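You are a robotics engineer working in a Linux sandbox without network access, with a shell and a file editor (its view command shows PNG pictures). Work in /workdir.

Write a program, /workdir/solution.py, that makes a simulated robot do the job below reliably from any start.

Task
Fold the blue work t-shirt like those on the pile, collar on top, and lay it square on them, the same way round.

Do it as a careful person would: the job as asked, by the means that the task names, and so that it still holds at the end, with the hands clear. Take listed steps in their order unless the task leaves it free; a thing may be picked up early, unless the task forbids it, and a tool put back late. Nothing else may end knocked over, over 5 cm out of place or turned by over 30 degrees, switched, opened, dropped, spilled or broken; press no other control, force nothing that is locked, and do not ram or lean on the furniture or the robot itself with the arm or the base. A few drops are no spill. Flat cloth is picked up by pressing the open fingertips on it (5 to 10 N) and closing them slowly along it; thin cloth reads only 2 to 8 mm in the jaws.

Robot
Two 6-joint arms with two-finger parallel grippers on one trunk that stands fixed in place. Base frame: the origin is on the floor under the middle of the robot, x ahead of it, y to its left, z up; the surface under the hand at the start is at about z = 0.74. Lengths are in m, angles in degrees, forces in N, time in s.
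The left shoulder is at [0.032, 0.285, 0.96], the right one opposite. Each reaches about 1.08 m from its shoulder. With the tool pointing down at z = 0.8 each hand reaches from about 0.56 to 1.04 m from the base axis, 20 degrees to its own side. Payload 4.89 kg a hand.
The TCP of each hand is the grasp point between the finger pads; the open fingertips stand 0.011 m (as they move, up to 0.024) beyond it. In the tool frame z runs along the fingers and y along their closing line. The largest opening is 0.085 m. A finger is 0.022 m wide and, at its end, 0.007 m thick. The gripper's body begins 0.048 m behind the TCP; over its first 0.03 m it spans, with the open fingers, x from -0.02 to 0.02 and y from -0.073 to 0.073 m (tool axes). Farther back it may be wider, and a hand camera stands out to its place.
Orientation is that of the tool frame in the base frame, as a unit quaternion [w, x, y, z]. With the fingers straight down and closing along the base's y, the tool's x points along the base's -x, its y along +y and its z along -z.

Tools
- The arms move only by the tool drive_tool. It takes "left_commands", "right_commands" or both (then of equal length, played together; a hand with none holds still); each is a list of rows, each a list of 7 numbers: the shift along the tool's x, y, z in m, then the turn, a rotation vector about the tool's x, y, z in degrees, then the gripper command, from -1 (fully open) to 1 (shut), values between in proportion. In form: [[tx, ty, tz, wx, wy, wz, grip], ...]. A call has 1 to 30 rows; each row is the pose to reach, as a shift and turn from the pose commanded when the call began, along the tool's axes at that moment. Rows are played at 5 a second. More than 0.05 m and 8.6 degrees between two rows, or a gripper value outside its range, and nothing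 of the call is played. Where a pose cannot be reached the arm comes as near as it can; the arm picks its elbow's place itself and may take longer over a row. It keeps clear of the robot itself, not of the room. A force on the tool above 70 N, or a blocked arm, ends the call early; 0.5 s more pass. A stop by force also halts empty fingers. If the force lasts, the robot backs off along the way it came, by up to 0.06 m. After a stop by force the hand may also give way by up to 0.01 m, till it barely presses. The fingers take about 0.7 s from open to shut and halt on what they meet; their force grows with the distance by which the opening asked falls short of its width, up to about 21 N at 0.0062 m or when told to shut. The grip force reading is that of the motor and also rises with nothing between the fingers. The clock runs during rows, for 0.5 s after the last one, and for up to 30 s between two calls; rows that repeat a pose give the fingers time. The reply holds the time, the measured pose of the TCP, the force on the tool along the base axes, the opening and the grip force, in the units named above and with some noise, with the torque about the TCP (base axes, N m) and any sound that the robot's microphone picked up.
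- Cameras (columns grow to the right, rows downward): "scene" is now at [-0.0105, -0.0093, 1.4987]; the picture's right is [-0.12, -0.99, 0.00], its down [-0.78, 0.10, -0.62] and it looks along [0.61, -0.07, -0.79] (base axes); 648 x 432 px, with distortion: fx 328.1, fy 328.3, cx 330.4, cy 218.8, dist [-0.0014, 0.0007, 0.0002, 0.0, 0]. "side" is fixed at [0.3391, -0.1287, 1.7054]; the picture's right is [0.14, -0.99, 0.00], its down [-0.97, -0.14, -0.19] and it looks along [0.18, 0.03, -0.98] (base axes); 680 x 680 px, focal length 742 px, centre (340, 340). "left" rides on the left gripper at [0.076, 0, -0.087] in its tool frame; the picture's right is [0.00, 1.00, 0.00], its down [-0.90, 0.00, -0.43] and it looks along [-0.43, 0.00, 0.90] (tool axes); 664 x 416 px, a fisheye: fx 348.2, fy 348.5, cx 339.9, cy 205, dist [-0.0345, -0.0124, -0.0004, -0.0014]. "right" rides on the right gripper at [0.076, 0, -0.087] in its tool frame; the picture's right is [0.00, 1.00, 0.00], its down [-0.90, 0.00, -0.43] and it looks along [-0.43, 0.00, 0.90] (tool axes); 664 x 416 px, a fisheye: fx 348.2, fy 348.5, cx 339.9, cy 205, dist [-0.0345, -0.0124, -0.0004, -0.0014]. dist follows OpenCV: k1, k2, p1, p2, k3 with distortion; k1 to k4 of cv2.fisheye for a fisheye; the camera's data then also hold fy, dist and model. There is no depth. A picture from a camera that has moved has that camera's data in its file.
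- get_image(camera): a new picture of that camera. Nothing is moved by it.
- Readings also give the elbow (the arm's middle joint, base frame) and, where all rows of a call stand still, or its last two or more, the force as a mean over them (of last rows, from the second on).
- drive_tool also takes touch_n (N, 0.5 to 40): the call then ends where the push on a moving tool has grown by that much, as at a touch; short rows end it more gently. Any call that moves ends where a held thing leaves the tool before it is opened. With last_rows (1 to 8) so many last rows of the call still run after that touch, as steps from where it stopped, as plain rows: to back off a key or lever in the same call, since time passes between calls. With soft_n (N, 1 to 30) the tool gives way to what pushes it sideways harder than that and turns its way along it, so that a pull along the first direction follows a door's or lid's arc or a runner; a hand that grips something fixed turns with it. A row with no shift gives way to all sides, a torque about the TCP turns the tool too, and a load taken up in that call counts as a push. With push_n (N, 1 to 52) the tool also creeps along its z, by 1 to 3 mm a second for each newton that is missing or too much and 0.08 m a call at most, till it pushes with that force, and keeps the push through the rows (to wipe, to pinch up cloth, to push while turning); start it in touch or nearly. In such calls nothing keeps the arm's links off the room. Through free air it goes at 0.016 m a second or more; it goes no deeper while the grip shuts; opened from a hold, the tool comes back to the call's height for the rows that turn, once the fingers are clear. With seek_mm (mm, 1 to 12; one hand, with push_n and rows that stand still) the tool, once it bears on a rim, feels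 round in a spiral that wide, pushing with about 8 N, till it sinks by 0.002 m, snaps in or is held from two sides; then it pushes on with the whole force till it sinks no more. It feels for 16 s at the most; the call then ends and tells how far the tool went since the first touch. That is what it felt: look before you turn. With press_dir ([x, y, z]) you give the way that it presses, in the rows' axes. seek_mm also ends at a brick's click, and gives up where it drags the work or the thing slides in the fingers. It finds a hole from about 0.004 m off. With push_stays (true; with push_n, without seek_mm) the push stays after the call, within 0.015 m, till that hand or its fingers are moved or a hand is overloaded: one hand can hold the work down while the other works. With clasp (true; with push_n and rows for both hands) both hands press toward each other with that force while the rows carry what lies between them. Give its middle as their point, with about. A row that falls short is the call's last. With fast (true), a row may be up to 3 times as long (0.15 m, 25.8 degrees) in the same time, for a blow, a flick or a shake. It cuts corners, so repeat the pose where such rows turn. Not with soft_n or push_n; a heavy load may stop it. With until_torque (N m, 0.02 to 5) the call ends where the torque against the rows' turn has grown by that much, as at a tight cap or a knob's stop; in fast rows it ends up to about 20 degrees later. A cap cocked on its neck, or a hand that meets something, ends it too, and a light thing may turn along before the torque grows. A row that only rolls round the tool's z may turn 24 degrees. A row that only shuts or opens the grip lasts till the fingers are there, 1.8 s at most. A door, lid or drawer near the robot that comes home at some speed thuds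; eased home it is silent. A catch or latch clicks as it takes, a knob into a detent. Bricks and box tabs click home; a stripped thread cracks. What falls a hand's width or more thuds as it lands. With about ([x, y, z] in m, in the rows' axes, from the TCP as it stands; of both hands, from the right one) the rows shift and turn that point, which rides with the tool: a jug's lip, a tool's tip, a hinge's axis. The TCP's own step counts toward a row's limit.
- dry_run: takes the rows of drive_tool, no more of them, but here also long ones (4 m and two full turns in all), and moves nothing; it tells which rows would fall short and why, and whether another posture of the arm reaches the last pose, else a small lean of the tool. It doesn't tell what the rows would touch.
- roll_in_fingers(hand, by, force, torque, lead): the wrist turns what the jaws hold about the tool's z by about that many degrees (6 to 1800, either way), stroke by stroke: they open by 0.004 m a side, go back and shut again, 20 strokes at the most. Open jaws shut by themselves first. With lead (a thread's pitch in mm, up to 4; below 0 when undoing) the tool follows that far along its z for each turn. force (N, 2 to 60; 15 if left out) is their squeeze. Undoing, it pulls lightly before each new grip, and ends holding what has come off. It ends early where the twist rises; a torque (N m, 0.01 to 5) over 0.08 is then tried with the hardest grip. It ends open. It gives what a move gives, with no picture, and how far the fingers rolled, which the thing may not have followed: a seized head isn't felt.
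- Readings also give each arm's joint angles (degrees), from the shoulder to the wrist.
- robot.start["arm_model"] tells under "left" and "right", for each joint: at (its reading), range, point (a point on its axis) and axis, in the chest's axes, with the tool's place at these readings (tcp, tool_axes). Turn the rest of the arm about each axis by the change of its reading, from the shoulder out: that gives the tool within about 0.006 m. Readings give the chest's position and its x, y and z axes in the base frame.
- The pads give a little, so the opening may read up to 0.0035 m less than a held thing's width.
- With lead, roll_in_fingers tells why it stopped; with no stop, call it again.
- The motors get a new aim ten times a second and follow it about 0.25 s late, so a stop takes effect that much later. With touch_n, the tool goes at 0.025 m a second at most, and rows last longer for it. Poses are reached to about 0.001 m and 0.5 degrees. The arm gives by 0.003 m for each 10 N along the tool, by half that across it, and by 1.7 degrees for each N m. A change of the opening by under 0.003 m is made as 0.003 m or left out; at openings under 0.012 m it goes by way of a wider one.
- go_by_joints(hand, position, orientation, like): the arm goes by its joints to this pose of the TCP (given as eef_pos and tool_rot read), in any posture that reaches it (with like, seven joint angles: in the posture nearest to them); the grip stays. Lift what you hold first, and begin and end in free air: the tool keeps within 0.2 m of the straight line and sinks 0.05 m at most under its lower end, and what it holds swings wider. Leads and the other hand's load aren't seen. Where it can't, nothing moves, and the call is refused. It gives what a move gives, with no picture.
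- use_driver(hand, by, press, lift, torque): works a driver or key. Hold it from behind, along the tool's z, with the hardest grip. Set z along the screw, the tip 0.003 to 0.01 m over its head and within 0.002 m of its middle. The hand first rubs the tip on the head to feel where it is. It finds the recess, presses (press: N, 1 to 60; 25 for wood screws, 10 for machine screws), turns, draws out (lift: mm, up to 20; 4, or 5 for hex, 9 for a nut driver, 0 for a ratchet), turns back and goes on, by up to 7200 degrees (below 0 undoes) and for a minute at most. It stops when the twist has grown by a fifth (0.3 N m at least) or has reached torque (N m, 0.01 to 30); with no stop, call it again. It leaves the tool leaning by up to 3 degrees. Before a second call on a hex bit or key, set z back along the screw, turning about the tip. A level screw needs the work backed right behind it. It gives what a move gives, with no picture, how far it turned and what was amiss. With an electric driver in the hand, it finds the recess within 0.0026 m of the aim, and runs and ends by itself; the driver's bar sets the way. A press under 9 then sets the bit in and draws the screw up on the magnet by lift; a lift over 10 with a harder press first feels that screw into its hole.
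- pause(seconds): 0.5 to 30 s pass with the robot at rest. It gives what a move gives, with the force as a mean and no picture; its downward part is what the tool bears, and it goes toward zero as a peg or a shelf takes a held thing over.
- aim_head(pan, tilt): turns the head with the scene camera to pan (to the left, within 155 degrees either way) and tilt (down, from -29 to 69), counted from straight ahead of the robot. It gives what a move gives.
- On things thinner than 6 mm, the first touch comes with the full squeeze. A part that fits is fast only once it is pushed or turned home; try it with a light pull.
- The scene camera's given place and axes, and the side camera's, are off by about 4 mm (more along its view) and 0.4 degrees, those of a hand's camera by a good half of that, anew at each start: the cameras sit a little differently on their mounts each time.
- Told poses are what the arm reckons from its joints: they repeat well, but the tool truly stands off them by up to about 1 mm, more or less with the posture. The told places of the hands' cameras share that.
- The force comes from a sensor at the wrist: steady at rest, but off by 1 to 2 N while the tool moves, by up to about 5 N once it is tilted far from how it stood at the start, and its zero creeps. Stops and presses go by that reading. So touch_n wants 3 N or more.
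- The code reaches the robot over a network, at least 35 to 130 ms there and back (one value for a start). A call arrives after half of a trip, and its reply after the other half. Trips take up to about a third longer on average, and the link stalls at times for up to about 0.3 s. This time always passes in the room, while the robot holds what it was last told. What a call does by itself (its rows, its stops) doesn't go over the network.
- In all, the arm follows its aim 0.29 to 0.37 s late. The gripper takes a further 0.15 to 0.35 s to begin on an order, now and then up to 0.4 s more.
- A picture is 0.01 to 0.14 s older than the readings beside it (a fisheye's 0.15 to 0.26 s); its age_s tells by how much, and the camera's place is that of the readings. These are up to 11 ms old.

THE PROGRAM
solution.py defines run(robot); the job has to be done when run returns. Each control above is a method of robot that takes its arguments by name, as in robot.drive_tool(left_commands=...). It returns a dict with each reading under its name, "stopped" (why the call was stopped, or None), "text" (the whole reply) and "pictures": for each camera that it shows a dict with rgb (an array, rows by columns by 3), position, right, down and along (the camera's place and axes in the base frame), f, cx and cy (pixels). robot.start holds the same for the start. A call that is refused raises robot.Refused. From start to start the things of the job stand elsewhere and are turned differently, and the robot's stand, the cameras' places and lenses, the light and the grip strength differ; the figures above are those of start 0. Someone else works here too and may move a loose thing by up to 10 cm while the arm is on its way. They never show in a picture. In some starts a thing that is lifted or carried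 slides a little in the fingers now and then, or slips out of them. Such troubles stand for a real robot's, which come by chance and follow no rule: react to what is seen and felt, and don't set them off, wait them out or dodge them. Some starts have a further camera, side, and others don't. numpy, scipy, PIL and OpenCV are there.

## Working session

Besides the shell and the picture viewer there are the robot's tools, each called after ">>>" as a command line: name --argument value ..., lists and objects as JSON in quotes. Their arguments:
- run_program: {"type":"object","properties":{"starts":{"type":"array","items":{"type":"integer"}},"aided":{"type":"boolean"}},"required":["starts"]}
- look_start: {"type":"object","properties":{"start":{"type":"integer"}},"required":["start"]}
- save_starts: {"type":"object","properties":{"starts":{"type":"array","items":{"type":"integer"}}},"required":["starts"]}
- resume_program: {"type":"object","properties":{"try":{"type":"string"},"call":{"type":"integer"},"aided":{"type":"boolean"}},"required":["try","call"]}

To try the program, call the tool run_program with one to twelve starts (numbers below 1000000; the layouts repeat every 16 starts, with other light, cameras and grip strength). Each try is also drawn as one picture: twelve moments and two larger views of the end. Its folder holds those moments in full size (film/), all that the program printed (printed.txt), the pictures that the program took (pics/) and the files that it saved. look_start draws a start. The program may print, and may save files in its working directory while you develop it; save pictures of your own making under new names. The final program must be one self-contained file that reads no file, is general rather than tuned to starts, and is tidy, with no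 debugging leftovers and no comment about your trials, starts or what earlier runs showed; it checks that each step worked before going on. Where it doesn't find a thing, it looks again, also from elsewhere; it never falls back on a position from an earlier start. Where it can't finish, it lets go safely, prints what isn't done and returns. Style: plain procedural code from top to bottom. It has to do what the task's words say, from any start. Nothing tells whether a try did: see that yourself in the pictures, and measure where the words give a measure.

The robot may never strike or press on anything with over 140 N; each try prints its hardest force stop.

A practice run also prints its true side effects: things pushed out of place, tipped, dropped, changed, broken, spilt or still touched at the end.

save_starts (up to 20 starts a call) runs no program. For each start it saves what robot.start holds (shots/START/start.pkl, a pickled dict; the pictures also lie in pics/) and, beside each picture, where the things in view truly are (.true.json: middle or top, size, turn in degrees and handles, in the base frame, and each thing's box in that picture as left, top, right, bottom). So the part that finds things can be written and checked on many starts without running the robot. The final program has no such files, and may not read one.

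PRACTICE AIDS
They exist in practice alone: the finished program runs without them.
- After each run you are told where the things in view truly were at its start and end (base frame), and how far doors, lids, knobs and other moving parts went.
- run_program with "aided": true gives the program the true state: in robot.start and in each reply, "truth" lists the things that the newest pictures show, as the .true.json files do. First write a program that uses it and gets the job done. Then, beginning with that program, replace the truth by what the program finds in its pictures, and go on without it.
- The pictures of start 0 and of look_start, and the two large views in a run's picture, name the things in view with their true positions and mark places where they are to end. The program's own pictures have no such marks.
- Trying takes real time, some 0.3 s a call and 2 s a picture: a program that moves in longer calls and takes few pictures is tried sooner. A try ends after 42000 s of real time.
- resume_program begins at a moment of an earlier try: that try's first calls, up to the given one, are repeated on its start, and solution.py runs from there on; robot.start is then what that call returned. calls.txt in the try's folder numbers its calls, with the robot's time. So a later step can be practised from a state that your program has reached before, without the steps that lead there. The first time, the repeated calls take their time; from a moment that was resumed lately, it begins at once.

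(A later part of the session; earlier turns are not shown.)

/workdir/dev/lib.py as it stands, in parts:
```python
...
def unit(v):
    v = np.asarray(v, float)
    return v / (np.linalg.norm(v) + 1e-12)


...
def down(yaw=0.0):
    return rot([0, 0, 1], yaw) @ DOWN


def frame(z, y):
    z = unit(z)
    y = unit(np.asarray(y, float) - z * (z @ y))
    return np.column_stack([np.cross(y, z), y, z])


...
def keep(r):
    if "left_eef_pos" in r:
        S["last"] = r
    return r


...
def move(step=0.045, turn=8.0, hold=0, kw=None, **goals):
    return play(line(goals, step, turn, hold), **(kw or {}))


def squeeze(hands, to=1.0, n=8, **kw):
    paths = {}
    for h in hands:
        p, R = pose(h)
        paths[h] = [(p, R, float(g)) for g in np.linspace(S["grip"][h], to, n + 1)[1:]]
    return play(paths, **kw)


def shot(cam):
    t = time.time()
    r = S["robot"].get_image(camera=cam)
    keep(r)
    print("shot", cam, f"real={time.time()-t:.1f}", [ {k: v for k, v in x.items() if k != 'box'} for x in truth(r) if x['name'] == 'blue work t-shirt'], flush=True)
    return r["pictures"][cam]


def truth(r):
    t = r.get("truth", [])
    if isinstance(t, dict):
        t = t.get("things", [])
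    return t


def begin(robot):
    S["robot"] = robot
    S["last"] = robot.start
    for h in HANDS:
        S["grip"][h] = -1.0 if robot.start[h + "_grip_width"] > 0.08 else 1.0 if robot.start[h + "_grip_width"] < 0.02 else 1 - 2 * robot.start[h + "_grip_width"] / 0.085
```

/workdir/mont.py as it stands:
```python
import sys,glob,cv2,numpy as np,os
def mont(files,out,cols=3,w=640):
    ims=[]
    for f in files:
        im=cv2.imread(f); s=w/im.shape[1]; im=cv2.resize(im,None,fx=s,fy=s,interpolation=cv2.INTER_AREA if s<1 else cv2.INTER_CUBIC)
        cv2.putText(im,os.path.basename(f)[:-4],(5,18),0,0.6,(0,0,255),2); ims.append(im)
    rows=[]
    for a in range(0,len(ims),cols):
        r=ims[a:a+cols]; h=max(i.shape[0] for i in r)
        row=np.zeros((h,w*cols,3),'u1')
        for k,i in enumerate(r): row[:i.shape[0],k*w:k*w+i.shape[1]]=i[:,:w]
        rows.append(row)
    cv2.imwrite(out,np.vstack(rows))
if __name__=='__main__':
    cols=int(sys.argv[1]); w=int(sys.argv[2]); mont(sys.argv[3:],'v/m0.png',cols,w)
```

View /workdir/v/m0.png

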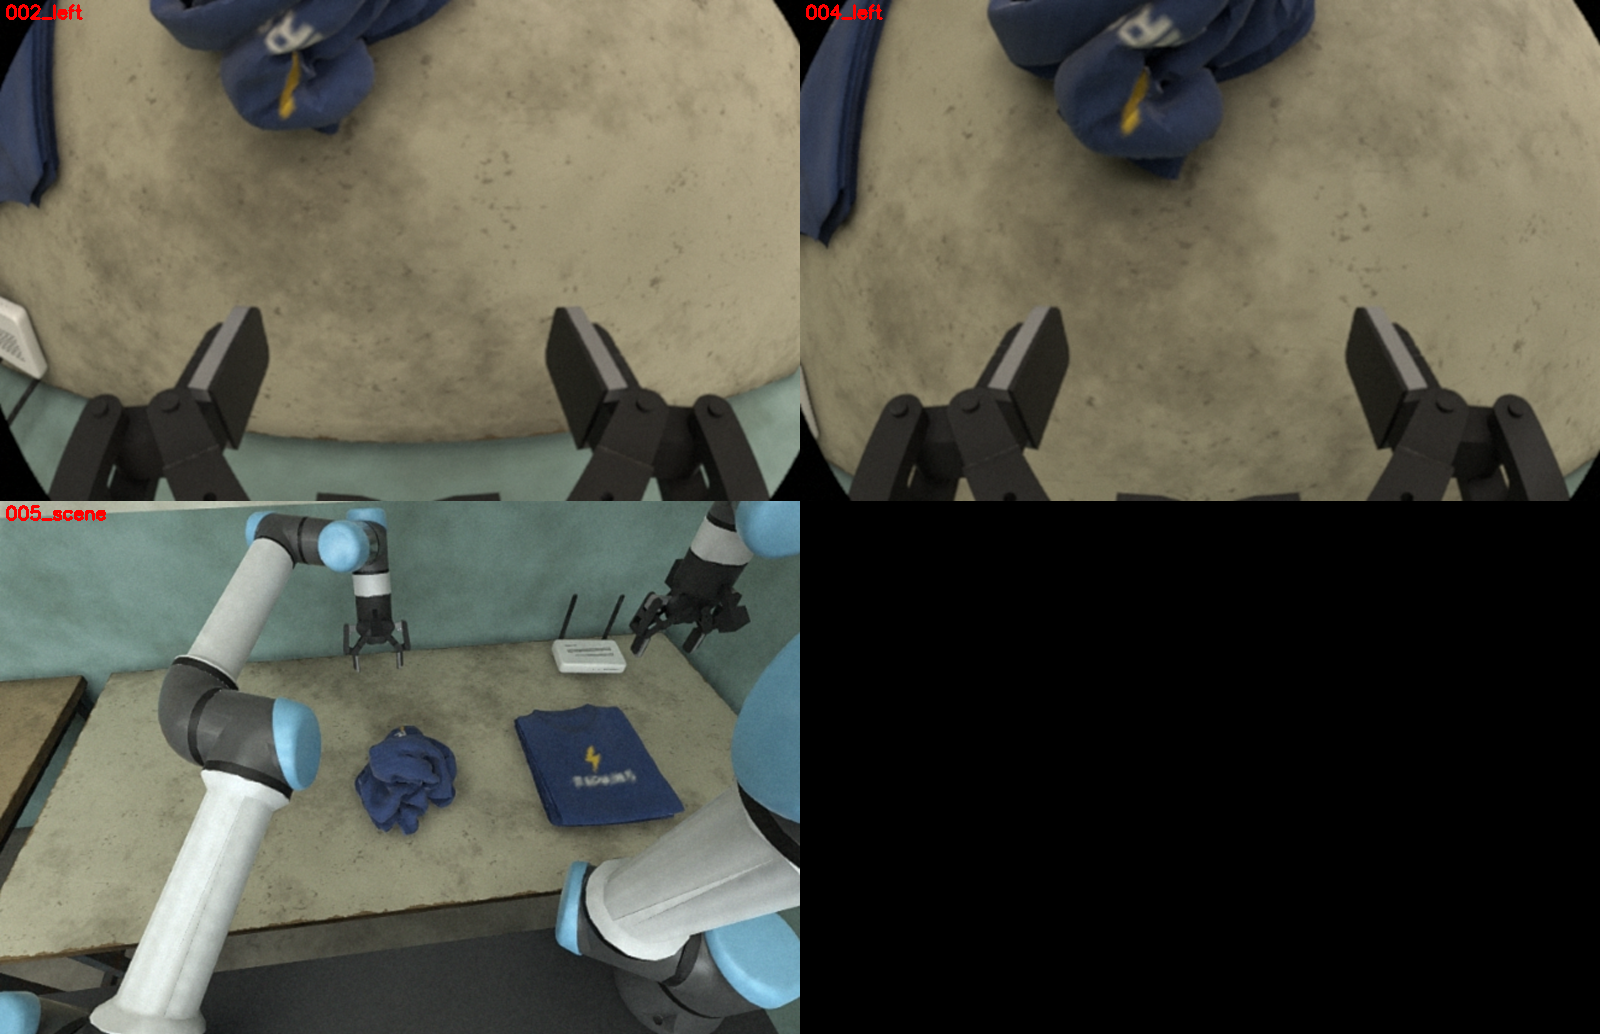

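View /workdir/runs/002_start0/film.png

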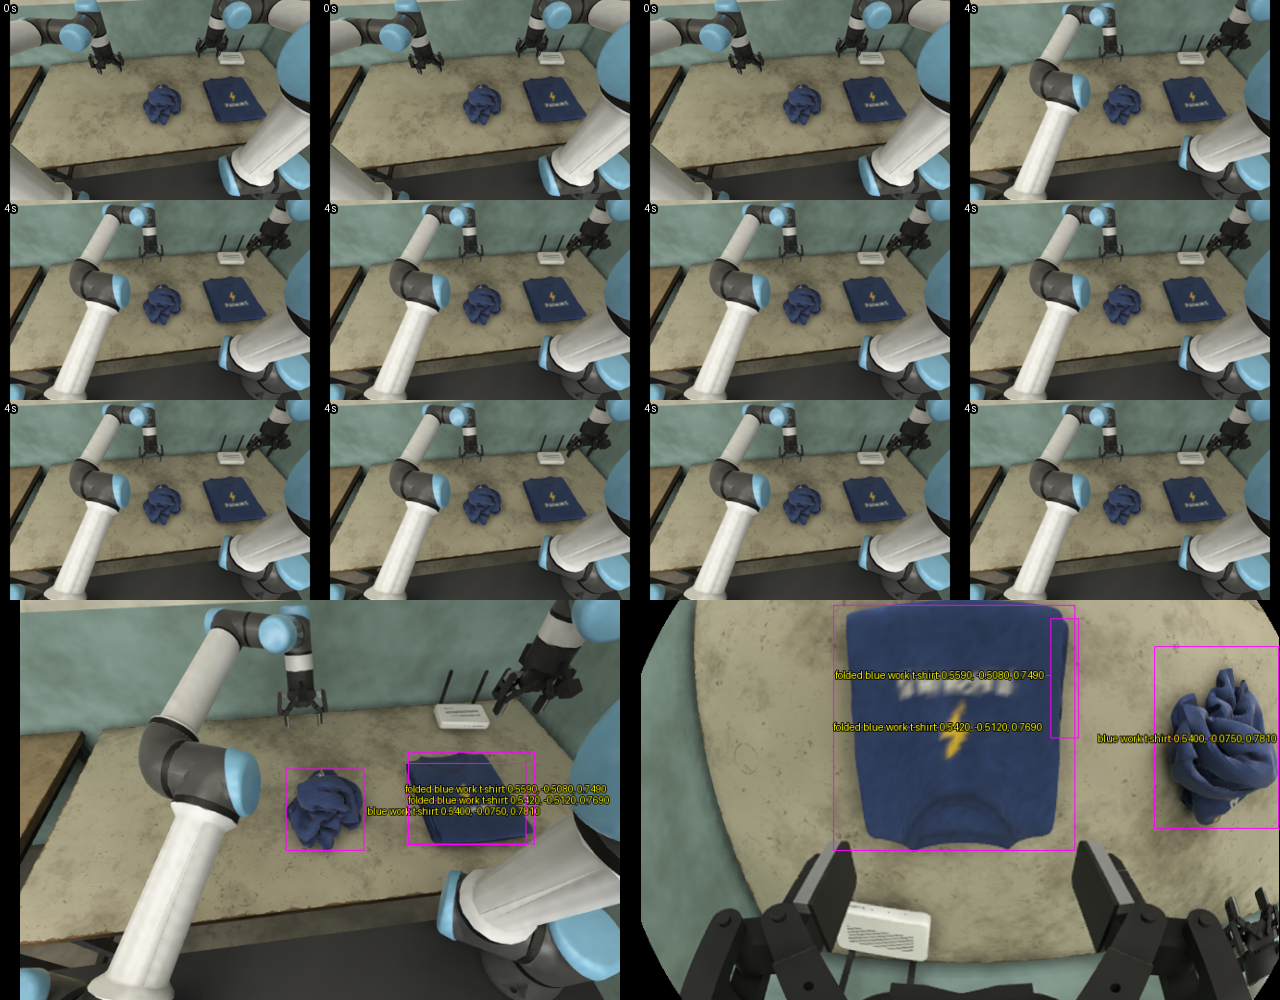

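```bash
cd /workdir; cat > dev/e2.py <<'EOF'
def run(robot):
    begin(robot)
    move(right=([0.675, -0.062, 0.92], down(0)), left=([0.5, 0.4, 1.1], down(0)))
    move(right=([0.675, -0.062, 0.78], down(0)))
    move(right=([0.675, -0.062, 0.745], down(0)), kw=dict(touch_n=5))
    shot("right")
    squeeze(["right"], push_n=6)
    shot("right")
    move(right=([0.62, -0.062, 1.0], down(0)))
    shot("scene")
    move(right=([0.60, -0.062, 1.2], frame([1,0,-0.5],[0,1,0])))
    shot("scene")
    move(right=([0.62, -0.062, 1.55], frame([1,0,0],[0,1,0])))
    keep(robot.aim_head(pan=-5, tilt=25))
    shot("scene")
    keep(robot.pause(seconds=2))
    shot("scene")
EOF
cat dev/lib.py dev/e2.py > solution.py
```

```text
(no output)
```

>>> run_program --starts '[0]' --aided true

```text
start 0: the program ran to its end; ended at 26 s after 15 calls; force stops 0; side effects: none; picture: runs/003_start0/film.png
truly, at the start (base frame, m): blue work t-shirt middle [0.54, -0.075, 0.781], its own corners (two of the hem, then the upper outer ends) [[0.399, -0.052, 0.742], [0.538, -0.056, 0.741], [0.467, -0.164, 0.743], [0.46, -0.007, 0.741]], the middle of its top edge [0.68, -0.062, 0.749], 13% lying open; folded blue work t-shirt middle [0.542, -0.512, 0.769], turned -89.0 degrees; folded blue work t-shirt middle [0.559, -0.508, 0.749], turned -92.0 degrees
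truly, at the end (base frame, m): blue work t-shirt middle [0.54, -0.075, 0.781], its own corners (two of the hem, then the upper outer ends) [[0.399, -0.052, 0.742], [0.538, -0.056, 0.741], [0.467, -0.164, 0.743], [0.46, -0.007, 0.741]], the middle of its top edge [0.684, -0.065, 0.751], 13% lying open
pen': 0.13, 'neck': [0.68, -0.062, 0.749]}]
t=14.5 n=8 real=61.9 stop=stopped in row 4 (right hand): the held thing left the tool; the commanded pose is now the measured one | l [0.5 0.4 1.1] F[0.7, 0.0, 0.2] w=0.0852 | r [ 0.676 -0.062  0.762] F[0.1, -0.3, 1.0] w=0.0429
shot right real=1.9 [{'name': 'blue work t-shirt', 'centre': [0.54, -0.074, 0.781], 'corners': [[0.396, -0.055, 0.752], [0.544, -0.188, 0.769], [0.679, -0.052, 0.742], [0.527, 0.044, 0.747]], 'top_z': 0.881, 'own_corners': [[0.399, -0.052, 0.742], [0.538, -0.056, 0.741], [0.467, -0.164, 0.743], [0.46, -0.007, 0.741]], 'lies_open': 0.13, 'neck': [0.679, -0.059, 0.75]}]
t=16.8 n=6 real=15.5 stop=None | l [0.5 0.4 1.1] F[0.5, -0.2, 0.1] w=0.0852 | r [ 0.62  -0.062  1.   ] F[0.4, -0.4, 0.0] w=0.0
shot scene real=1.3 [{'name': 'blue work t-shirt', 'centre': [0.54, -0.075, 0.781], 'corners': [[0.396, -0.055, 0.752], [0.544, -0.189, 0.769], [0.685, -0.06, 0.742], [0.527, 0.044, 0.747]], 'top_z': 0.881, 'own_corners': [[0.399, -0.052, 0.742], [0.538, -0.056, 0.741], [0.467, -0.164, 0.743], [0.46, -0.007, 0.741]], 'lies_open': 0.13, 'neck': [0.684, -0.065, 0.751]}]
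t=19.4 n=8 real=4.4 stop=None | l [0.5 0.4 1.1] F[0.8, 0.3, 0.4] w=0.0852 | r [ 0.6   -0.062  1.2  ] F[1.3, -0.3, 1.6] w=0.0
shot scene real=0.6 [{'name': 'blue work t-shirt', 'centre': [0.54, -0.075, 0.781], 'corners': [[0.396, -0.055, 0.752], [0.544, -0.189, 0.769], [0.685, -0.06, 0.742], [0.527, 0.044, 0.747]], 'top_z': 0.88, 'own_corners': [[0.399, -0.052, 0.742], [0.538, -0.056, 0.741], [0.467, -0.164, 0.743], [0.46, -0.007, 0.741]], 'lies_open': 0.13, 'neck': [0.684, -0.065, 0.751]}]
t=21.9 n=8 real=1.2 stop=None | l [0.5 0.4 1.1] F[0.4, 0.0, 0.1] w=0.0852 | r [ 0.619 -0.062  1.549] F[0.8, 0.2, 2.9] w=0.0
shot scene real=0.5 [{'name': 'blue work t-shirt', 'centre': [0.54, -0.075, 0.781], 'corners': [[0.396, -0.055, 0.752], [0.544, -0.189, 0.769], [0.685, -0.06, 0.742], [0.527, 0.044, 0.747]], 'top_z': 0.88, 'own_corners': [[0.399, -0.052, 0.742], [0.538, -0.056, 0.741], [0.467, -0.164, 0.743], [0.46, -0.007, 0.741]], 'lies_open': 0.13, 'neck': [0.684, -0.065, 0.751]}]
shot scene real=0.5 [{'name': 'blue work t-shirt', 'centre': [0.54, -0.075, 0.781], 'corners': [[0.396, -0.055, 0.752], [0.544, -0.189, 0.769], [0.685, -0.06, 0.742], [0.527, 0.044, 0.747]], 'top_z': 0.88, 'own_corners': [[0.399, -0.052, 0.742], [0.538, -0.056, 0.741], [0.467, -0.164, 0.743], [0.46, -0.007, 0.741]], 'lies_open': 0.13, 'neck': [0.684, -0.065, 0.751]}]
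```

```bash
cd /workdir; d=$(ls -d runs/* | tail -1); cat $d/printed.txt | cut -c1-500;  python3 mont.py 3 640 $(ls $d/pics/*.png | grep -v /000_)
```

```text
t=2.4 n=7 real=1.1 stop=None | l [0.5 0.4 1.1] F[0.6, 0.1, 0.3] w=0.0852 | r [ 0.675 -0.062  0.92 ] F[0.2, -0.3, 0.0] w=0.0852
t=4.0 n=4 real=4.3 stop=None | l [0.5 0.4 1.1] F[0.6, 0.3, 0.3] w=0.0852 | r [ 0.675 -0.062  0.781] F[0.5, 0.0, 0.2] w=0.0852
t=6.2 n=1 real=18.0 stop=stopped in row 1 (right hand): the force on the tool changed by as much as was asked; the commanded pose now lies on the row's line, as far along as the tool got | l [0.5 0.4 1.1] F[0.7, -0.2, 0.3] w=0.0852 | r [ 0.675 -0.062  0.751] F[0.3, -0.4, 1.2] w=0.0852
shot right real=2.2 [{'name': 'blue work t-shirt', 'centre': [0.54, -0.075, 0.781], 'corners': [[0.396, -0.055, 0.752], [0.536, -0.189, 0.771], [0.68, -0.055, 0.742], [0.54, 0.045, 0.751]], 'top_z': 0.881, 'own_corners': [[0.399, -0.052, 0.742], [0.538, -0.056, 0.741], [0.467, -0.164, 0.743], [0.46, -0.007, 0.741]], 'lies_open': 0.13, 'neck': [0.68, -0.062, 0.749]}]
t=14.5 n=8 real=61.9 stop=stopped in row 4 (right hand): the held thing left the tool; the commanded pose is now the measured one | l [0.5 0.4 1.1] F[0.7, 0.0, 0.2] w=0.0852 | r [ 0.676 -0.062  0.762] F[0.1, -0.3, 1.0] w=0.0429
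shot right real=1.9 [{'name': 'blue work t-shirt', 'centre': [0.54, -0.074, 0.781], 'corners': [[0.396, -0.055, 0.752], [0.544, -0.188, 0.769], [0.679, -0.052, 0.742], [0.527, 0.044, 0.747]], 'top_z': 0.881, 'own_corners': [[0.399, -0.052, 0.742], [0.538, -0.056, 0.741], [0.467, -0.164, 0.743], [0.46, -0.007, 0.741]], 'lies_open': 0.13, 'neck': [0.679, -0.059, 0.75]}]
t=16.8 n=6 real=15.5 stop=None | l [0.5 0.4 1.1] F[0.5, -0.2, 0.1] w=0.0852 | r [ 0.62  -0.062  1.   ] F[0.4, -0.4, 0.0] w=0.0
shot scene real=1.3 [{'name': 'blue work t-shirt', 'centre': [0.54, -0.075, 0.781], 'corners': [[0.396, -0.055, 0.752], [0.544, -0.189, 0.769], [0.685, -0.06, 0.742], [0.527, 0.044, 0.747]], 'top_z': 0.881, 'own_corners': [[0.399, -0.052, 0.742], [0.538, -0.056, 0.741], [0.467, -0.164, 0.743], [0.46, -0.007, 0.741]], 'lies_open': 0.13, 'neck': [0.684, -0.065, 0.751]}]
t=19.4 n=8 real=4.4 stop=None | l [0.5 0.4 1.1] F[0.8, 0.3, 0.4] w=0.0852 | r [ 0.6   -0.062  1.2  ] F[1.3, -0.3, 1.6] w=0.0
shot scene real=0.6 [{'name': 'blue work t-shirt', 'centre': [0.54, -0.075, 0.781], 'corners': [[0.396, -0.055, 0.752], [0.544, -0.189, 0.769], [0.685, -0.06, 0.742], [0.527, 0.044, 0.747]], 'top_z': 0.88, 'own_corners': [[0.399, -0.052, 0.742], [0.538, -0.056, 0.741], [0.467, -0.164, 0.743], [0.46, -0.007, 0.741]], 'lies_open': 0.13, 'neck': [0.684, -0.065, 0.751]}]
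t=21.9 n=8 real=1.2 stop=None | l [0.5 0.4 1.1] F[0.4, 0.0, 0.1] w=0.0852 | r [ 0.619 -0.062  1.549] F[0.8, 0.2, 2.9] w=0.0
shot scene real=0.5 [{'name': 'blue work t-shirt', 'centre': [0.54, -0.075, 0.781], 'corners': [[0.396, -0.055, 0.752], [0.544, -0.189, 0.769], [0.685, -0.06, 0.742], [0.527, 0.044, 0.747]], 'top_z': 0.88, 'own_corners': [[0.399, -0.052, 0.742], [0.538, -0.056, 0.741], [0.467, -0.164, 0.743], [0.46, -0.007, 0.741]], 'lies_open': 0.13, 'neck': [0.684, -0.065, 0.751]}]
shot scene real=0.5 [{'name': 'blue work t-shirt', 'centre': [0.54, -0.075, 0.781], 'corners': [[0.396, -0.055, 0.752], [0.544, -0.189, 0.769], [0.685, -0.06, 0.742], [0.527, 0.044, 0.747]], 'top_z': 0.88, 'own_corners': [[0.399, -0.052, 0.742], [0.538, -0.056, 0.741], [0.467, -0.164, 0.743], [0.46, -0.007, 0.741]], 'lies_open': 0.13, 'neck': [0.684, -0.065, 0.751]}]
```

View /workdir/v/m0.png

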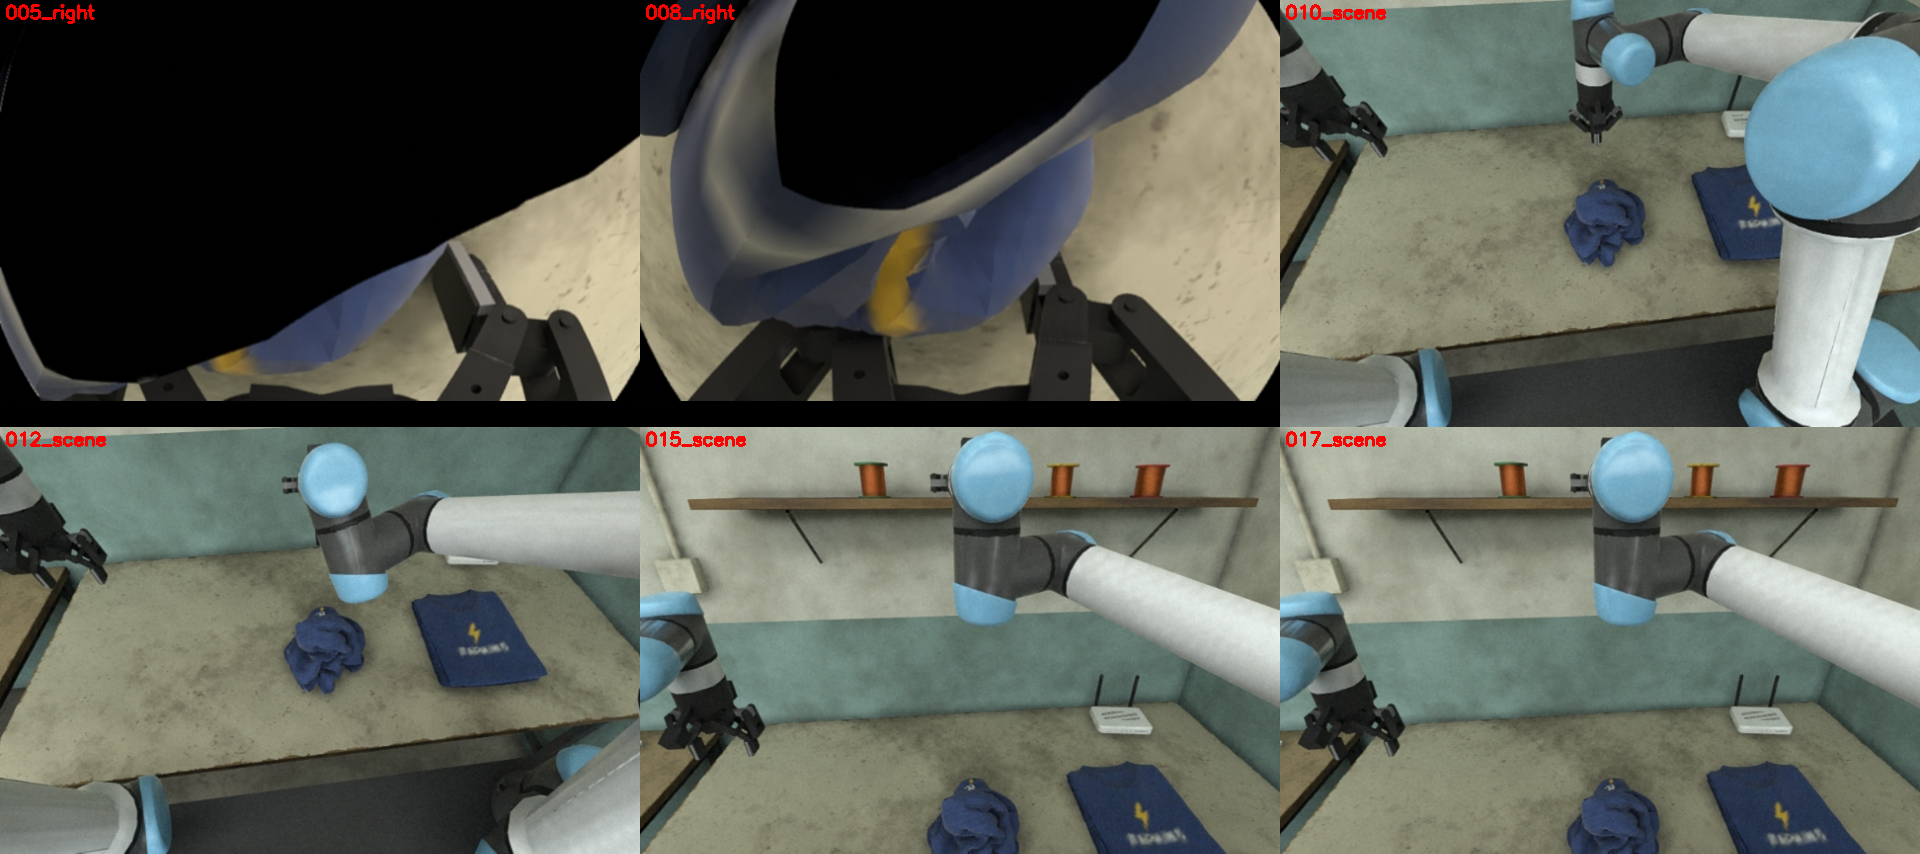

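```bash
cd /workdir; cat > dev/e3.py <<'EOF'
def run(robot):
    begin(robot)
    print("wall", time.time())
    T = truth(robot.start)[0]
    neck = np.array(T["neck"]); c = np.array(T["centre"])
    d = unit((neck - c) * [1, 1, 0]); yaw = np.degrees(np.arctan2(d[1], d[0]))
    p = neck - d * 0.015
    R = down(yaw)
    move(right=([p[0], p[1], 0.90], R, -0.6), left=([0.5, 0.45, 1.1], down(0)))
    move(right=([p[0], p[1], 0.762], R))
    for k in range(3):
        r = squeeze(["right"], n=1)
        if not r["stopped"]: break
    move(right=([0.55, p[1], 1.15], down(0)))
    shot("scene")
    move(right=([0.55, p[1], 1.55], frame([0,1,-0.5],[-1,0,0])))
    keep(robot.aim_head(pan=0, tilt=35))
    shot("scene")
    print("wall", time.time())
EOF
cat dev/lib.py dev/e3.py > solution.py
```

```text
(no output)
```

>>> run_program --starts '[0,5,9,13]' --aided true

```text
start 0: the program ran to its end; ended at 15 s after 8 calls; force stops 0; side effects: work tee is still touched; picture: runs/004_start0/film.png
truly, at the start (base frame, m): blue work t-shirt middle [0.54, -0.075, 0.781], its own corners (two of the hem, then the upper outer ends) [[0.399, -0.052, 0.742], [0.538, -0.056, 0.741], [0.467, -0.164, 0.743], [0.46, -0.007, 0.741]], the middle of its top edge [0.68, -0.062, 0.749], 13% lying open; folded blue work t-shirt middle [0.542, -0.512, 0.769], turned -89.0 degrees; folded blue work t-shirt middle [0.559, -0.508, 0.749], turned -92.0 degrees
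truly, at the end (base frame, m): blue work t-shirt middle [0.555, -0.059, 1.281], its own corners (two of the hem, then the upper outer ends) [[0.557, -0.101, 0.962], [0.567, -0.019, 0.972], [0.508, -0.068, 1.231], [0.483, -0.061, 1.213]], the middle of its top edge [0.549, -0.052, 1.55], 7% lying open
wall 1798946479.7050726
t=2.3 n=7 real=1.1 stop=None | l [0.5  0.45 1.1 ] F[0.0, 0.1, 0.0] w=0.0852 | r [ 0.665 -0.063  0.9  ] F[-0.1, -0.5, 0.0] w=0.0684
t=4.0 n=4 real=7.3 stop=None | l [0.5   0.45  1.099] F[0.4, 0.1, -0.2] w=0.0852 | r [ 0.666 -0.065  0.763] F[0.6, 0.0, 1.3] w=0.0684
t=7.4 n=1 real=38.6 stop=None | l [0.5  0.45 1.1 ] F[0.1, 0.0, -0.2] w=0.0852 | r [ 0.666 -0.064  0.767] F[1.2, -1.0, 10.4] w=0.0069
t=10.0 n=9 real=31.9 stop=None | l [0.5   0.45  1.099] F[0.2, -0.1, 0.1] w=0.0852 | r [ 0.55  -0.066  1.145] F[0.0, 0.2, -1.2] w=0.006
shot scene real=1.7 [{'name': 'blue work t-shirt', 'centre': [0.518, -0.075, 0.924], 'corners': [[0.392, -0.062, 0.752], [0.552, -0.19, 0.824], [0.628, -0.071, 0.849], [0.485, 0.019, 0.879]], 'top_z': 1.171, 'own_corners': [[0.394, -0.058, 0.742], [0.583, -0.032, 0.745], [0.505, -0.012, 0.863], [0.49, 0.014, 0.848]], 'lies_open': 0.09, 'neck': [0.555, -0.064, 1.137]}]
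t=13.9 n=14 real=35.7 stop=None | l [0.5   0.45  1.099] F[0.4, -0.1, 0.2] w=0.0852 | r [ 0.55  -0.062  1.55 ] F[-4.3, 4.8, -0.3] w=0.0051
shot scene real=1.5 [{'name': 'blue work t-shirt', 'centre': [0.555, -0.059, 1.281], 'corners': [[0.479, -0.088, 1.222], [0.573, -0.163, 1.229], [0.64, 0.015, 1.246], [0.544, 0.054, 1.262]], 'top_z': 1.554, 'own_corners': [[0.557, -0.101, 0.962], [0.567, -0.017, 0.972], [0.508, -0.068, 1.231], [0.483, -0.061, 1.212]], 'lies_open': 0.07, 'neck': [0.549, -0.052, 1.55]}]
wall 1798946605.3756561

start 5: the program ran to its end; ended at 18 s after 8 calls; force stops 0; side effects: work tee is still touched; picture: runs/004_start5/film.png
truly, at the start (base frame, m): blue work t-shirt middle [0.486, 0.077, 0.781], its own corners (two of the hem, then the upper outer ends) [[0.345, 0.098, 0.742], [0.483, 0.095, 0.741], [0.414, -0.013, 0.743], [0.405, 0.144, 0.741]], the middle of its top edge [0.626, 0.091, 0.749], 13% lying open; folded blue work t-shirt middle [0.538, -0.479, 0.769], turned -95.0 degrees; folded blue work t-shirt middle [0.554, -0.482, 0.749], turned -98.0 degrees
truly, at the end (base frame, m): blue work t-shirt middle [0.556, 0.096, 1.28], its own corners (two of the hem, then the upper outer ends) [[0.556, 0.06, 0.961], [0.565, 0.15, 0.974], [0.514, 0.098, 1.231], [0.488, 0.091, 1.211]], the middle of its top edge [0.547, 0.101, 1.549], 7% lying open
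wall 1798946479.6232007
t=3.0 n=7 real=1.4 stop=None | l [0.5  0.45 1.1 ] F[-0.1, 0.0, 0.2] w=0.0851 | r [0.611 0.089 0.9  ] F[0.2, -0.1, -0.2] w=0.0683
t=4.5 n=4 real=7.4 stop=None | l [0.5   0.451 1.1  ] F[0.2, 0.0, 0.2] w=0.0851 | r [0.611 0.089 0.762] F[0.4, -0.5, 1.9] w=0.0683
t=10.2 n=1 real=72.6 stop=None | l [0.499 0.45  1.1  ] F[0.1, 0.1, 0.1] w=0.0851 | r [0.612 0.089 0.768] F[0.8, -1.7, 13.0] w=0.0069
t=13.6 n=9 real=33.2 stop=None | l [0.5  0.45 1.1 ] F[0.1, 0.0, 0.0] w=0.0851 | r [0.551 0.092 1.144] F[0.7, -0.2, -0.5] w=0.006
shot scene real=0.9 [{'name': 'blue work t-shirt', 'centre': [0.512, 0.082, 0.921], 'corners': [[0.343, 0.085, 0.75], [0.582, -0.018, 0.808], [0.63, 0.109, 0.869], [0.473, 0.169, 0.865]], 'top_z': 1.169, 'own_corners': [[0.344, 0.093, 0.742], [0.534, 0.139, 0.752], [0.512, 0.138, 0.859], [0.485, 0.164, 0.846]], 'lies_open': 0.11, 'neck': [0.557, 0.094, 1.133]}]
t=17.1 n=14 real=32.1 stop=None | l [0.5   0.451 1.1  ] F[0.1, -0.3, 0.0] w=0.0851 | r [0.548 0.089 1.55 ] F[2.3, 0.3, -0.2] w=0.0044
shot scene real=0.9 [{'name': 'blue work t-shirt', 'centre': [0.556, 0.096, 1.28], 'corners': [[0.479, 0.066, 1.22], [0.582, -0.002, 1.227], [0.655, 0.144, 1.26], [0.567, 0.198, 1.257]], 'top_z': 1.555, 'own_corners': [[0.557, 0.06, 0.961], [0.565, 0.15, 0.974], [0.514, 0.098, 1.231], [0.488, 0.091, 1.211]], 'lies_open': 0.07, 'neck': [0.547, 0.101, 1.549]}]
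wall 1798946639.0976045

start 9: the program ran to its end; ended at 15 s after 8 calls; force stops 0; side effects: work tee is still touched; picture: runs/004_start9/film.png
truly, at the start (base frame, m): blue work t-shirt middle [0.567, -0.054, 0.781], its own corners (two of the hem, then the upper outer ends) [[0.425, -0.042, 0.742], [0.563, -0.036, 0.741], [0.501, -0.148, 0.743], [0.482, 0.007, 0.741]], the middle of its top edge [0.706, -0.03, 0.749], 13% lying open; folded blue work t-shirt middle [0.607, -0.564, 0.769], turned -104.0 degrees; folded blue work t-shirt middle [0.622, -0.558, 0.749], turned -107.0 degrees
truly, at the end (base frame, m): blue work t-shirt middle [0.558, -0.036, 1.284], its own corners (two of the hem, then the upper outer ends) [[0.531, -0.069, 0.967], [0.569, 0.01, 0.976], [0.507, -0.031, 1.236], [0.479, -0.049, 1.215]], the middle of its top edge [0.551, -0.027, 1.549], 8% lying open
wall 1798946477.9355795
t=2.7 n=6 real=1.3 stop=None | l [0.501 0.45  1.1  ] F[-0.2, -0.5, -0.4] w=0.0853 | r [ 0.691 -0.034  0.901] F[0.0, 0.0, 0.2] w=0.0683
t=5.0 n=4 real=15.9 stop=None | l [0.501 0.45  1.1  ] F[0.0, 0.2, -0.2] w=0.0853 | r [ 0.692 -0.032  0.761] F[0.2, -0.3, 1.7] w=0.0683
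t=7.6 n=1 real=32.4 stop=None | l [0.501 0.45  1.1  ] F[-0.1, 0.0, -0.3] w=0.0853 | r [ 0.693 -0.032  0.766] F[0.6, -1.2, 10.0] w=0.0071
t=10.3 n=10 real=31.7 stop=None | l [0.501 0.45  1.1  ] F[-0.5, 0.0, 0.0] w=0.0853 | r [ 0.549 -0.032  1.145] F[0.3, 0.1, -1.0] w=0.0068
shot scene real=1.0 [{'name': 'blue work t-shirt', 'centre': [0.518, -0.044, 0.928], 'corners': [[0.401, -0.056, 0.88], [0.553, -0.157, 0.82], [0.628, -0.025, 0.879], [0.46, 0.045, 0.881]], 'top_z': 1.171, 'own_corners': [[0.418, -0.054, 0.742], [0.605, 0.006, 0.743], [0.508, 0.014, 0.866], [0.464, 0.039, 0.851]], 'lies_open': 0.09, 'neck': [0.552, -0.031, 1.138]}]
t=13.9 n=14 real=35.7 stop=None | l [0.501 0.45  1.1  ] F[0.1, 0.1, -0.1] w=0.0853 | r [ 0.552 -0.033  1.55 ] F[1.2, -0.7, -0.7] w=0.0061
shot scene real=1.1 [{'name': 'blue work t-shirt', 'centre': [0.558, -0.036, 1.284], 'corners': [[0.476, -0.076, 1.225], [0.585, -0.133, 1.232], [0.655, -0.038, 1.021], [0.585, 0.087, 1.273]], 'top_z': 1.556, 'own_corners': [[0.531, -0.068, 0.967], [0.569, 0.01, 0.976], [0.507, -0.031, 1.236], [0.48, -0.049, 1.215]], 'lies_open': 0.08, 'neck': [0.551, -0.027, 1.549]}]
wall 1798946608.4819853

start 13: the program ran to its end; ended at 18 s after 8 calls; force stops 0; side effects: work tee is still touched; picture: runs/004_start13/film.png
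truly, at the start (base frame, m): blue work t-shirt middle [0.548, -0.001, 0.781], its own corners (two of the hem, then the upper outer ends) [[0.407, 0.019, 0.742], [0.545, 0.017, 0.741], [0.477, -0.092, 0.743], [0.466, 0.065, 0.741]], the middle of its top edge [0.688, 0.015, 0.749], 13% lying open; folded blue work t-shirt middle [0.592, -0.432, 0.769], turned -77.0 degrees
truly, at the end (base frame, m): blue work t-shirt middle [0.56, 0.019, 1.283], its own corners (two of the hem, then the upper outer ends) [[0.545, 0.007, 0.962], [0.58, 0.06, 0.976], [0.511, 0.019, 1.234], [0.487, -0.001, 1.211]], the middle of its top edge [0.549, 0.026, 1.55], 7% lying open
wall 1798946480.0097225
t=2.2 n=7 real=1.2 stop=None | l [0.5  0.45 1.1 ] F[0.1, 0.2, 0.1] w=0.0852 | r [0.673 0.014 0.9  ] F[0.7, 0.0, 0.5] w=0.0684
t=3.8 n=4 real=7.1 stop=None | l [0.5  0.45 1.1 ] F[-0.7, -0.6, -0.2] w=0.0852 | r [0.673 0.013 0.763] F[0.3, -0.2, 1.6] w=0.0684
t=9.6 n=1 real=76.8 stop=None | l [0.5  0.45 1.1 ] F[-0.4, -0.8, 0.0] w=0.0852 | r [0.674 0.013 0.767] F[0.4, -1.1, 11.2] w=0.0064
t=12.1 n=9 real=30.7 stop=None | l [0.5  0.45 1.1 ] F[-0.1, -0.4, 0.0] w=0.0852 | r [0.551 0.012 1.146] F[0.9, -0.2, -1.3] w=0.0052
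shot scene real=1.9 [{'name': 'blue work t-shirt', 'centre': [0.516, 0.002, 0.928], 'corners': [[0.399, 0.006, 0.752], [0.543, -0.112, 0.829], [0.631, 0.016, 0.875], [0.479, 0.095, 0.872]], 'top_z': 1.173, 'own_corners': [[0.401, 0.011, 0.742], [0.583, 0.042, 0.745], [0.518, 0.062, 0.87], [0.49, 0.09, 0.852]], 'lies_open': 0.09, 'neck': [0.557, 0.014, 1.136]}]
t=16.1 n=14 real=40.1 stop=None | l [0.5  0.45 1.1 ] F[-0.1, -0.7, 0.3] w=0.0852 | r [0.549 0.015 1.55 ] F[-1.0, 1.0, -0.3] w=0.0044
shot scene real=2.5 [{'name': 'blue work t-shirt', 'centre': [0.56, 0.02, 1.283], 'corners': [[0.485, -0.028, 1.221], [0.6, -0.066, 1.227], [0.639, 0.105, 1.26], [0.55, 0.133, 1.265]], 'top_z': 1.554, 'own_corners': [[0.544, 0.007, 0.962], [0.577, 0.059, 0.976], [0.511, 0.02, 1.234], [0.487, -0.001, 1.211]], 'lies_open': 0.07, 'neck': [0.549, 0.026, 1.55]}]
wall 1798946651.2320795
```

```bash
cd /workdir; for d in $(ls -d runs/* | tail -4); do cat $d/printed.txt | cut -c1-500; done;  python3 mont.py 2 640 $(for d in $(ls -d runs/* | tail -4); do ls $d/pics/*.png | grep -v /000_; done)
```

```text
wall 1798946479.7050726
t=2.3 n=7 real=1.1 stop=None | l [0.5  0.45 1.1 ] F[0.0, 0.1, 0.0] w=0.0852 | r [ 0.665 -0.063  0.9  ] F[-0.1, -0.5, 0.0] w=0.0684
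t=4.0 n=4 real=7.3 stop=None | l [0.5   0.45  1.099] F[0.4, 0.1, -0.2] w=0.0852 | r [ 0.666 -0.065  0.763] F[0.6, 0.0, 1.3] w=0.0684
t=7.4 n=1 real=38.6 stop=None | l [0.5  0.45 1.1 ] F[0.1, 0.0, -0.2] w=0.0852 | r [ 0.666 -0.064  0.767] F[1.2, -1.0, 10.4] w=0.0069
t=10.0 n=9 real=31.9 stop=None | l [0.5   0.45  1.099] F[0.2, -0.1, 0.1] w=0.0852 | r [ 0.55  -0.066  1.145] F[0.0, 0.2, -1.2] w=0.006
shot scene real=1.7 [{'name': 'blue work t-shirt', 'centre': [0.518, -0.075, 0.924], 'corners': [[0.392, -0.062, 0.752], [0.552, -0.19, 0.824], [0.628, -0.071, 0.849], [0.485, 0.019, 0.879]], 'top_z': 1.171, 'own_corners': [[0.394, -0.058, 0.742], [0.583, -0.032, 0.745], [0.505, -0.012, 0.863], [0.49, 0.014, 0.848]], 'lies_open': 0.09, 'neck': [0.555, -0.064, 1.137]}]
t=13.9 n=14 real=35.7 stop=None | l [0.5   0.45  1.099] F[0.4, -0.1, 0.2] w=0.0852 | r [ 0.55  -0.062  1.55 ] F[-4.3, 4.8, -0.3] w=0.0051
shot scene real=1.5 [{'name': 'blue work t-shirt', 'centre': [0.555, -0.059, 1.281], 'corners': [[0.479, -0.088, 1.222], [0.573, -0.163, 1.229], [0.64, 0.015, 1.246], [0.544, 0.054, 1.262]], 'top_z': 1.554, 'own_corners': [[0.557, -0.101, 0.962], [0.567, -0.017, 0.972], [0.508, -0.068, 1.231], [0.483, -0.061, 1.212]], 'lies_open': 0.07, 'neck': [0.549, -0.052, 1.55]}]
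wall 1798946605.3756561
wall 1798946480.0097225
t=2.2 n=7 real=1.2 stop=None | l [0.5  0.45 1.1 ] F[0.1, 0.2, 0.1] w=0.0852 | r [0.673 0.014 0.9  ] F[0.7, 0.0, 0.5] w=0.0684
t=3.8 n=4 real=7.1 stop=None | l [0.5  0.45 1.1 ] F[-0.7, -0.6, -0.2] w=0.0852 | r [0.673 0.013 0.763] F[0.3, -0.2, 1.6] w=0.0684
t=9.6 n=1 real=76.8 stop=None | l [0.5  0.45 1.1 ] F[-0.4, -0.8, 0.0] w=0.0852 | r [0.674 0.013 0.767] F[0.4, -1.1, 11.2] w=0.0064
t=12.1 n=9 real=30.7 stop=None | l [0.5  0.45 1.1 ] F[-0.1, -0.4, 0.0] w=0.0852 | r [0.551 0.012 1.146] F[0.9, -0.2, -1.3] w=0.0052
shot scene real=1.9 [{'name': 'blue work t-shirt', 'centre': [0.516, 0.002, 0.928], 'corners': [[0.399, 0.006, 0.752], [0.543, -0.112, 0.829], [0.631, 0.016, 0.875], [0.479, 0.095, 0.872]], 'top_z': 1.173, 'own_corners': [[0.401, 0.011, 0.742], [0.583, 0.042, 0.745], [0.518, 0.062, 0.87], [0.49, 0.09, 0.852]], 'lies_open': 0.09, 'neck': [0.557, 0.014, 1.136]}]
t=16.1 n=14 real=40.1 stop=None | l [0.5  0.45 1.1 ] F[-0.1, -0.7, 0.3] w=0.0852 | r [0.549 0.015 1.55 ] F[-1.0, 1.0, -0.3] w=0.0044
shot scene real=2.5 [{'name': 'blue work t-shirt', 'centre': [0.56, 0.02, 1.283], 'corners': [[0.485, -0.028, 1.221], [0.6, -0.066, 1.227], [0.639, 0.105, 1.26], [0.55, 0.133, 1.265]], 'top_z': 1.554, 'own_corners': [[0.544, 0.007, 0.962], [0.577, 0.059, 0.976], [0.511, 0.02, 1.234], [0.487, -0.001, 1.211]], 'lies_open': 0.07, 'neck': [0.549, 0.026, 1.55]}]
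wall 1798946651.2320795
wall 1798946479.6232007
t=3.0 n=7 real=1.4 stop=None | l [0.5  0.45 1.1 ] F[-0.1, 0.0, 0.2] w=0.0851 | r [0.611 0.089 0.9  ] F[0.2, -0.1, -0.2] w=0.0683
t=4.5 n=4 real=7.4 stop=None | l [0.5   0.451 1.1  ] F[0.2, 0.0, 0.2] w=0.0851 | r [0.611 0.089 0.762] F[0.4, -0.5, 1.9] w=0.0683
t=10.2 n=1 real=72.6 stop=None | l [0.499 0.45  1.1  ] F[0.1, 0.1, 0.1] w=0.0851 | r [0.612 0.089 0.768] F[0.8, -1.7, 13.0] w=0.0069
t=13.6 n=9 real=33.2 stop=None | l [0.5  0.45 1.1 ] F[0.1, 0.0, 0.0] w=0.0851 | r [0.551 0.092 1.144] F[0.7, -0.2, -0.5] w=0.006
shot scene real=0.9 [{'name': 'blue work t-shirt', 'centre': [0.512, 0.082, 0.921], 'corners': [[0.343, 0.085, 0.75], [0.582, -0.018, 0.808], [0.63, 0.109, 0.869], [0.473, 0.169, 0.865]], 'top_z': 1.169, 'own_corners': [[0.344, 0.093, 0.742], [0.534, 0.139, 0.752], [0.512, 0.138, 0.859], [0.485, 0.164, 0.846]], 'lies_open': 0.11, 'neck': [0.557, 0.094, 1.133]}]
t=17.1 n=14 real=32.1 stop=None | l [0.5   0.451 1.1  ] F[0.1, -0.3, 0.0] w=0.0851 | r [0.548 0.089 1.55 ] F[2.3, 0.3, -0.2] w=0.0044
shot scene real=0.9 [{'name': 'blue work t-shirt', 'centre': [0.556, 0.096, 1.28], 'corners': [[0.479, 0.066, 1.22], [0.582, -0.002, 1.227], [0.655, 0.144, 1.26], [0.567, 0.198, 1.257]], 'top_z': 1.555, 'own_corners': [[0.557, 0.06, 0.961], [0.565, 0.15, 0.974], [0.514, 0.098, 1.231], [0.488, 0.091, 1.211]], 'lies_open': 0.07, 'neck': [0.547, 0.101, 1.549]}]
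wall 1798946639.0976045
wall 1798946477.9355795
t=2.7 n=6 real=1.3 stop=None | l [0.501 0.45  1.1  ] F[-0.2, -0.5, -0.4] w=0.0853 | r [ 0.691 -0.034  0.901] F[0.0, 0.0, 0.2] w=0.0683
t=5.0 n=4 real=15.9 stop=None | l [0.501 0.45  1.1  ] F[0.0, 0.2, -0.2] w=0.0853 | r [ 0.692 -0.032  0.761] F[0.2, -0.3, 1.7] w=0.0683
t=7.6 n=1 real=32.4 stop=None | l [0.501 0.45  1.1  ] F[-0.1, 0.0, -0.3] w=0.0853 | r [ 0.693 -0.032  0.766] F[0.6, -1.2, 10.0] w=0.0071
t=10.3 n=10 real=31.7 stop=None | l [0.501 0.45  1.1  ] F[-0.5, 0.0, 0.0] w=0.0853 | r [ 0.549 -0.032  1.145] F[0.3, 0.1, -1.0] w=0.0068
shot scene real=1.0 [{'name': 'blue work t-shirt', 'centre': [0.518, -0.044, 0.928], 'corners': [[0.401, -0.056, 0.88], [0.553, -0.157, 0.82], [0.628, -0.025, 0.879], [0.46, 0.045, 0.881]], 'top_z': 1.171, 'own_corners': [[0.418, -0.054, 0.742], [0.605, 0.006, 0.743], [0.508, 0.014, 0.866], [0.464, 0.039, 0.851]], 'lies_open': 0.09, 'neck': [0.552, -0.031, 1.138]}]
t=13.9 n=14 real=35.7 stop=None | l [0.501 0.45  1.1  ] F[0.1, 0.1, -0.1] w=0.0853 | r [ 0.552 -0.033  1.55 ] F[1.2, -0.7, -0.7] w=0.0061
shot scene real=1.1 [{'name': 'blue work t-shirt', 'centre': [0.558, -0.036, 1.284], 'corners': [[0.476, -0.076, 1.225], [0.585, -0.133, 1.232], [0.655, -0.038, 1.021], [0.585, 0.087, 1.273]], 'top_z': 1.556, 'own_corners': [[0.531, -0.068, 0.967], [0.569, 0.01, 0.976], [0.507, -0.031, 1.236], [0.48, -0.049, 1.215]], 'lies_open': 0.08, 'neck': [0.551, -0.027, 1.549]}]
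wall 1798946608.4819853
```

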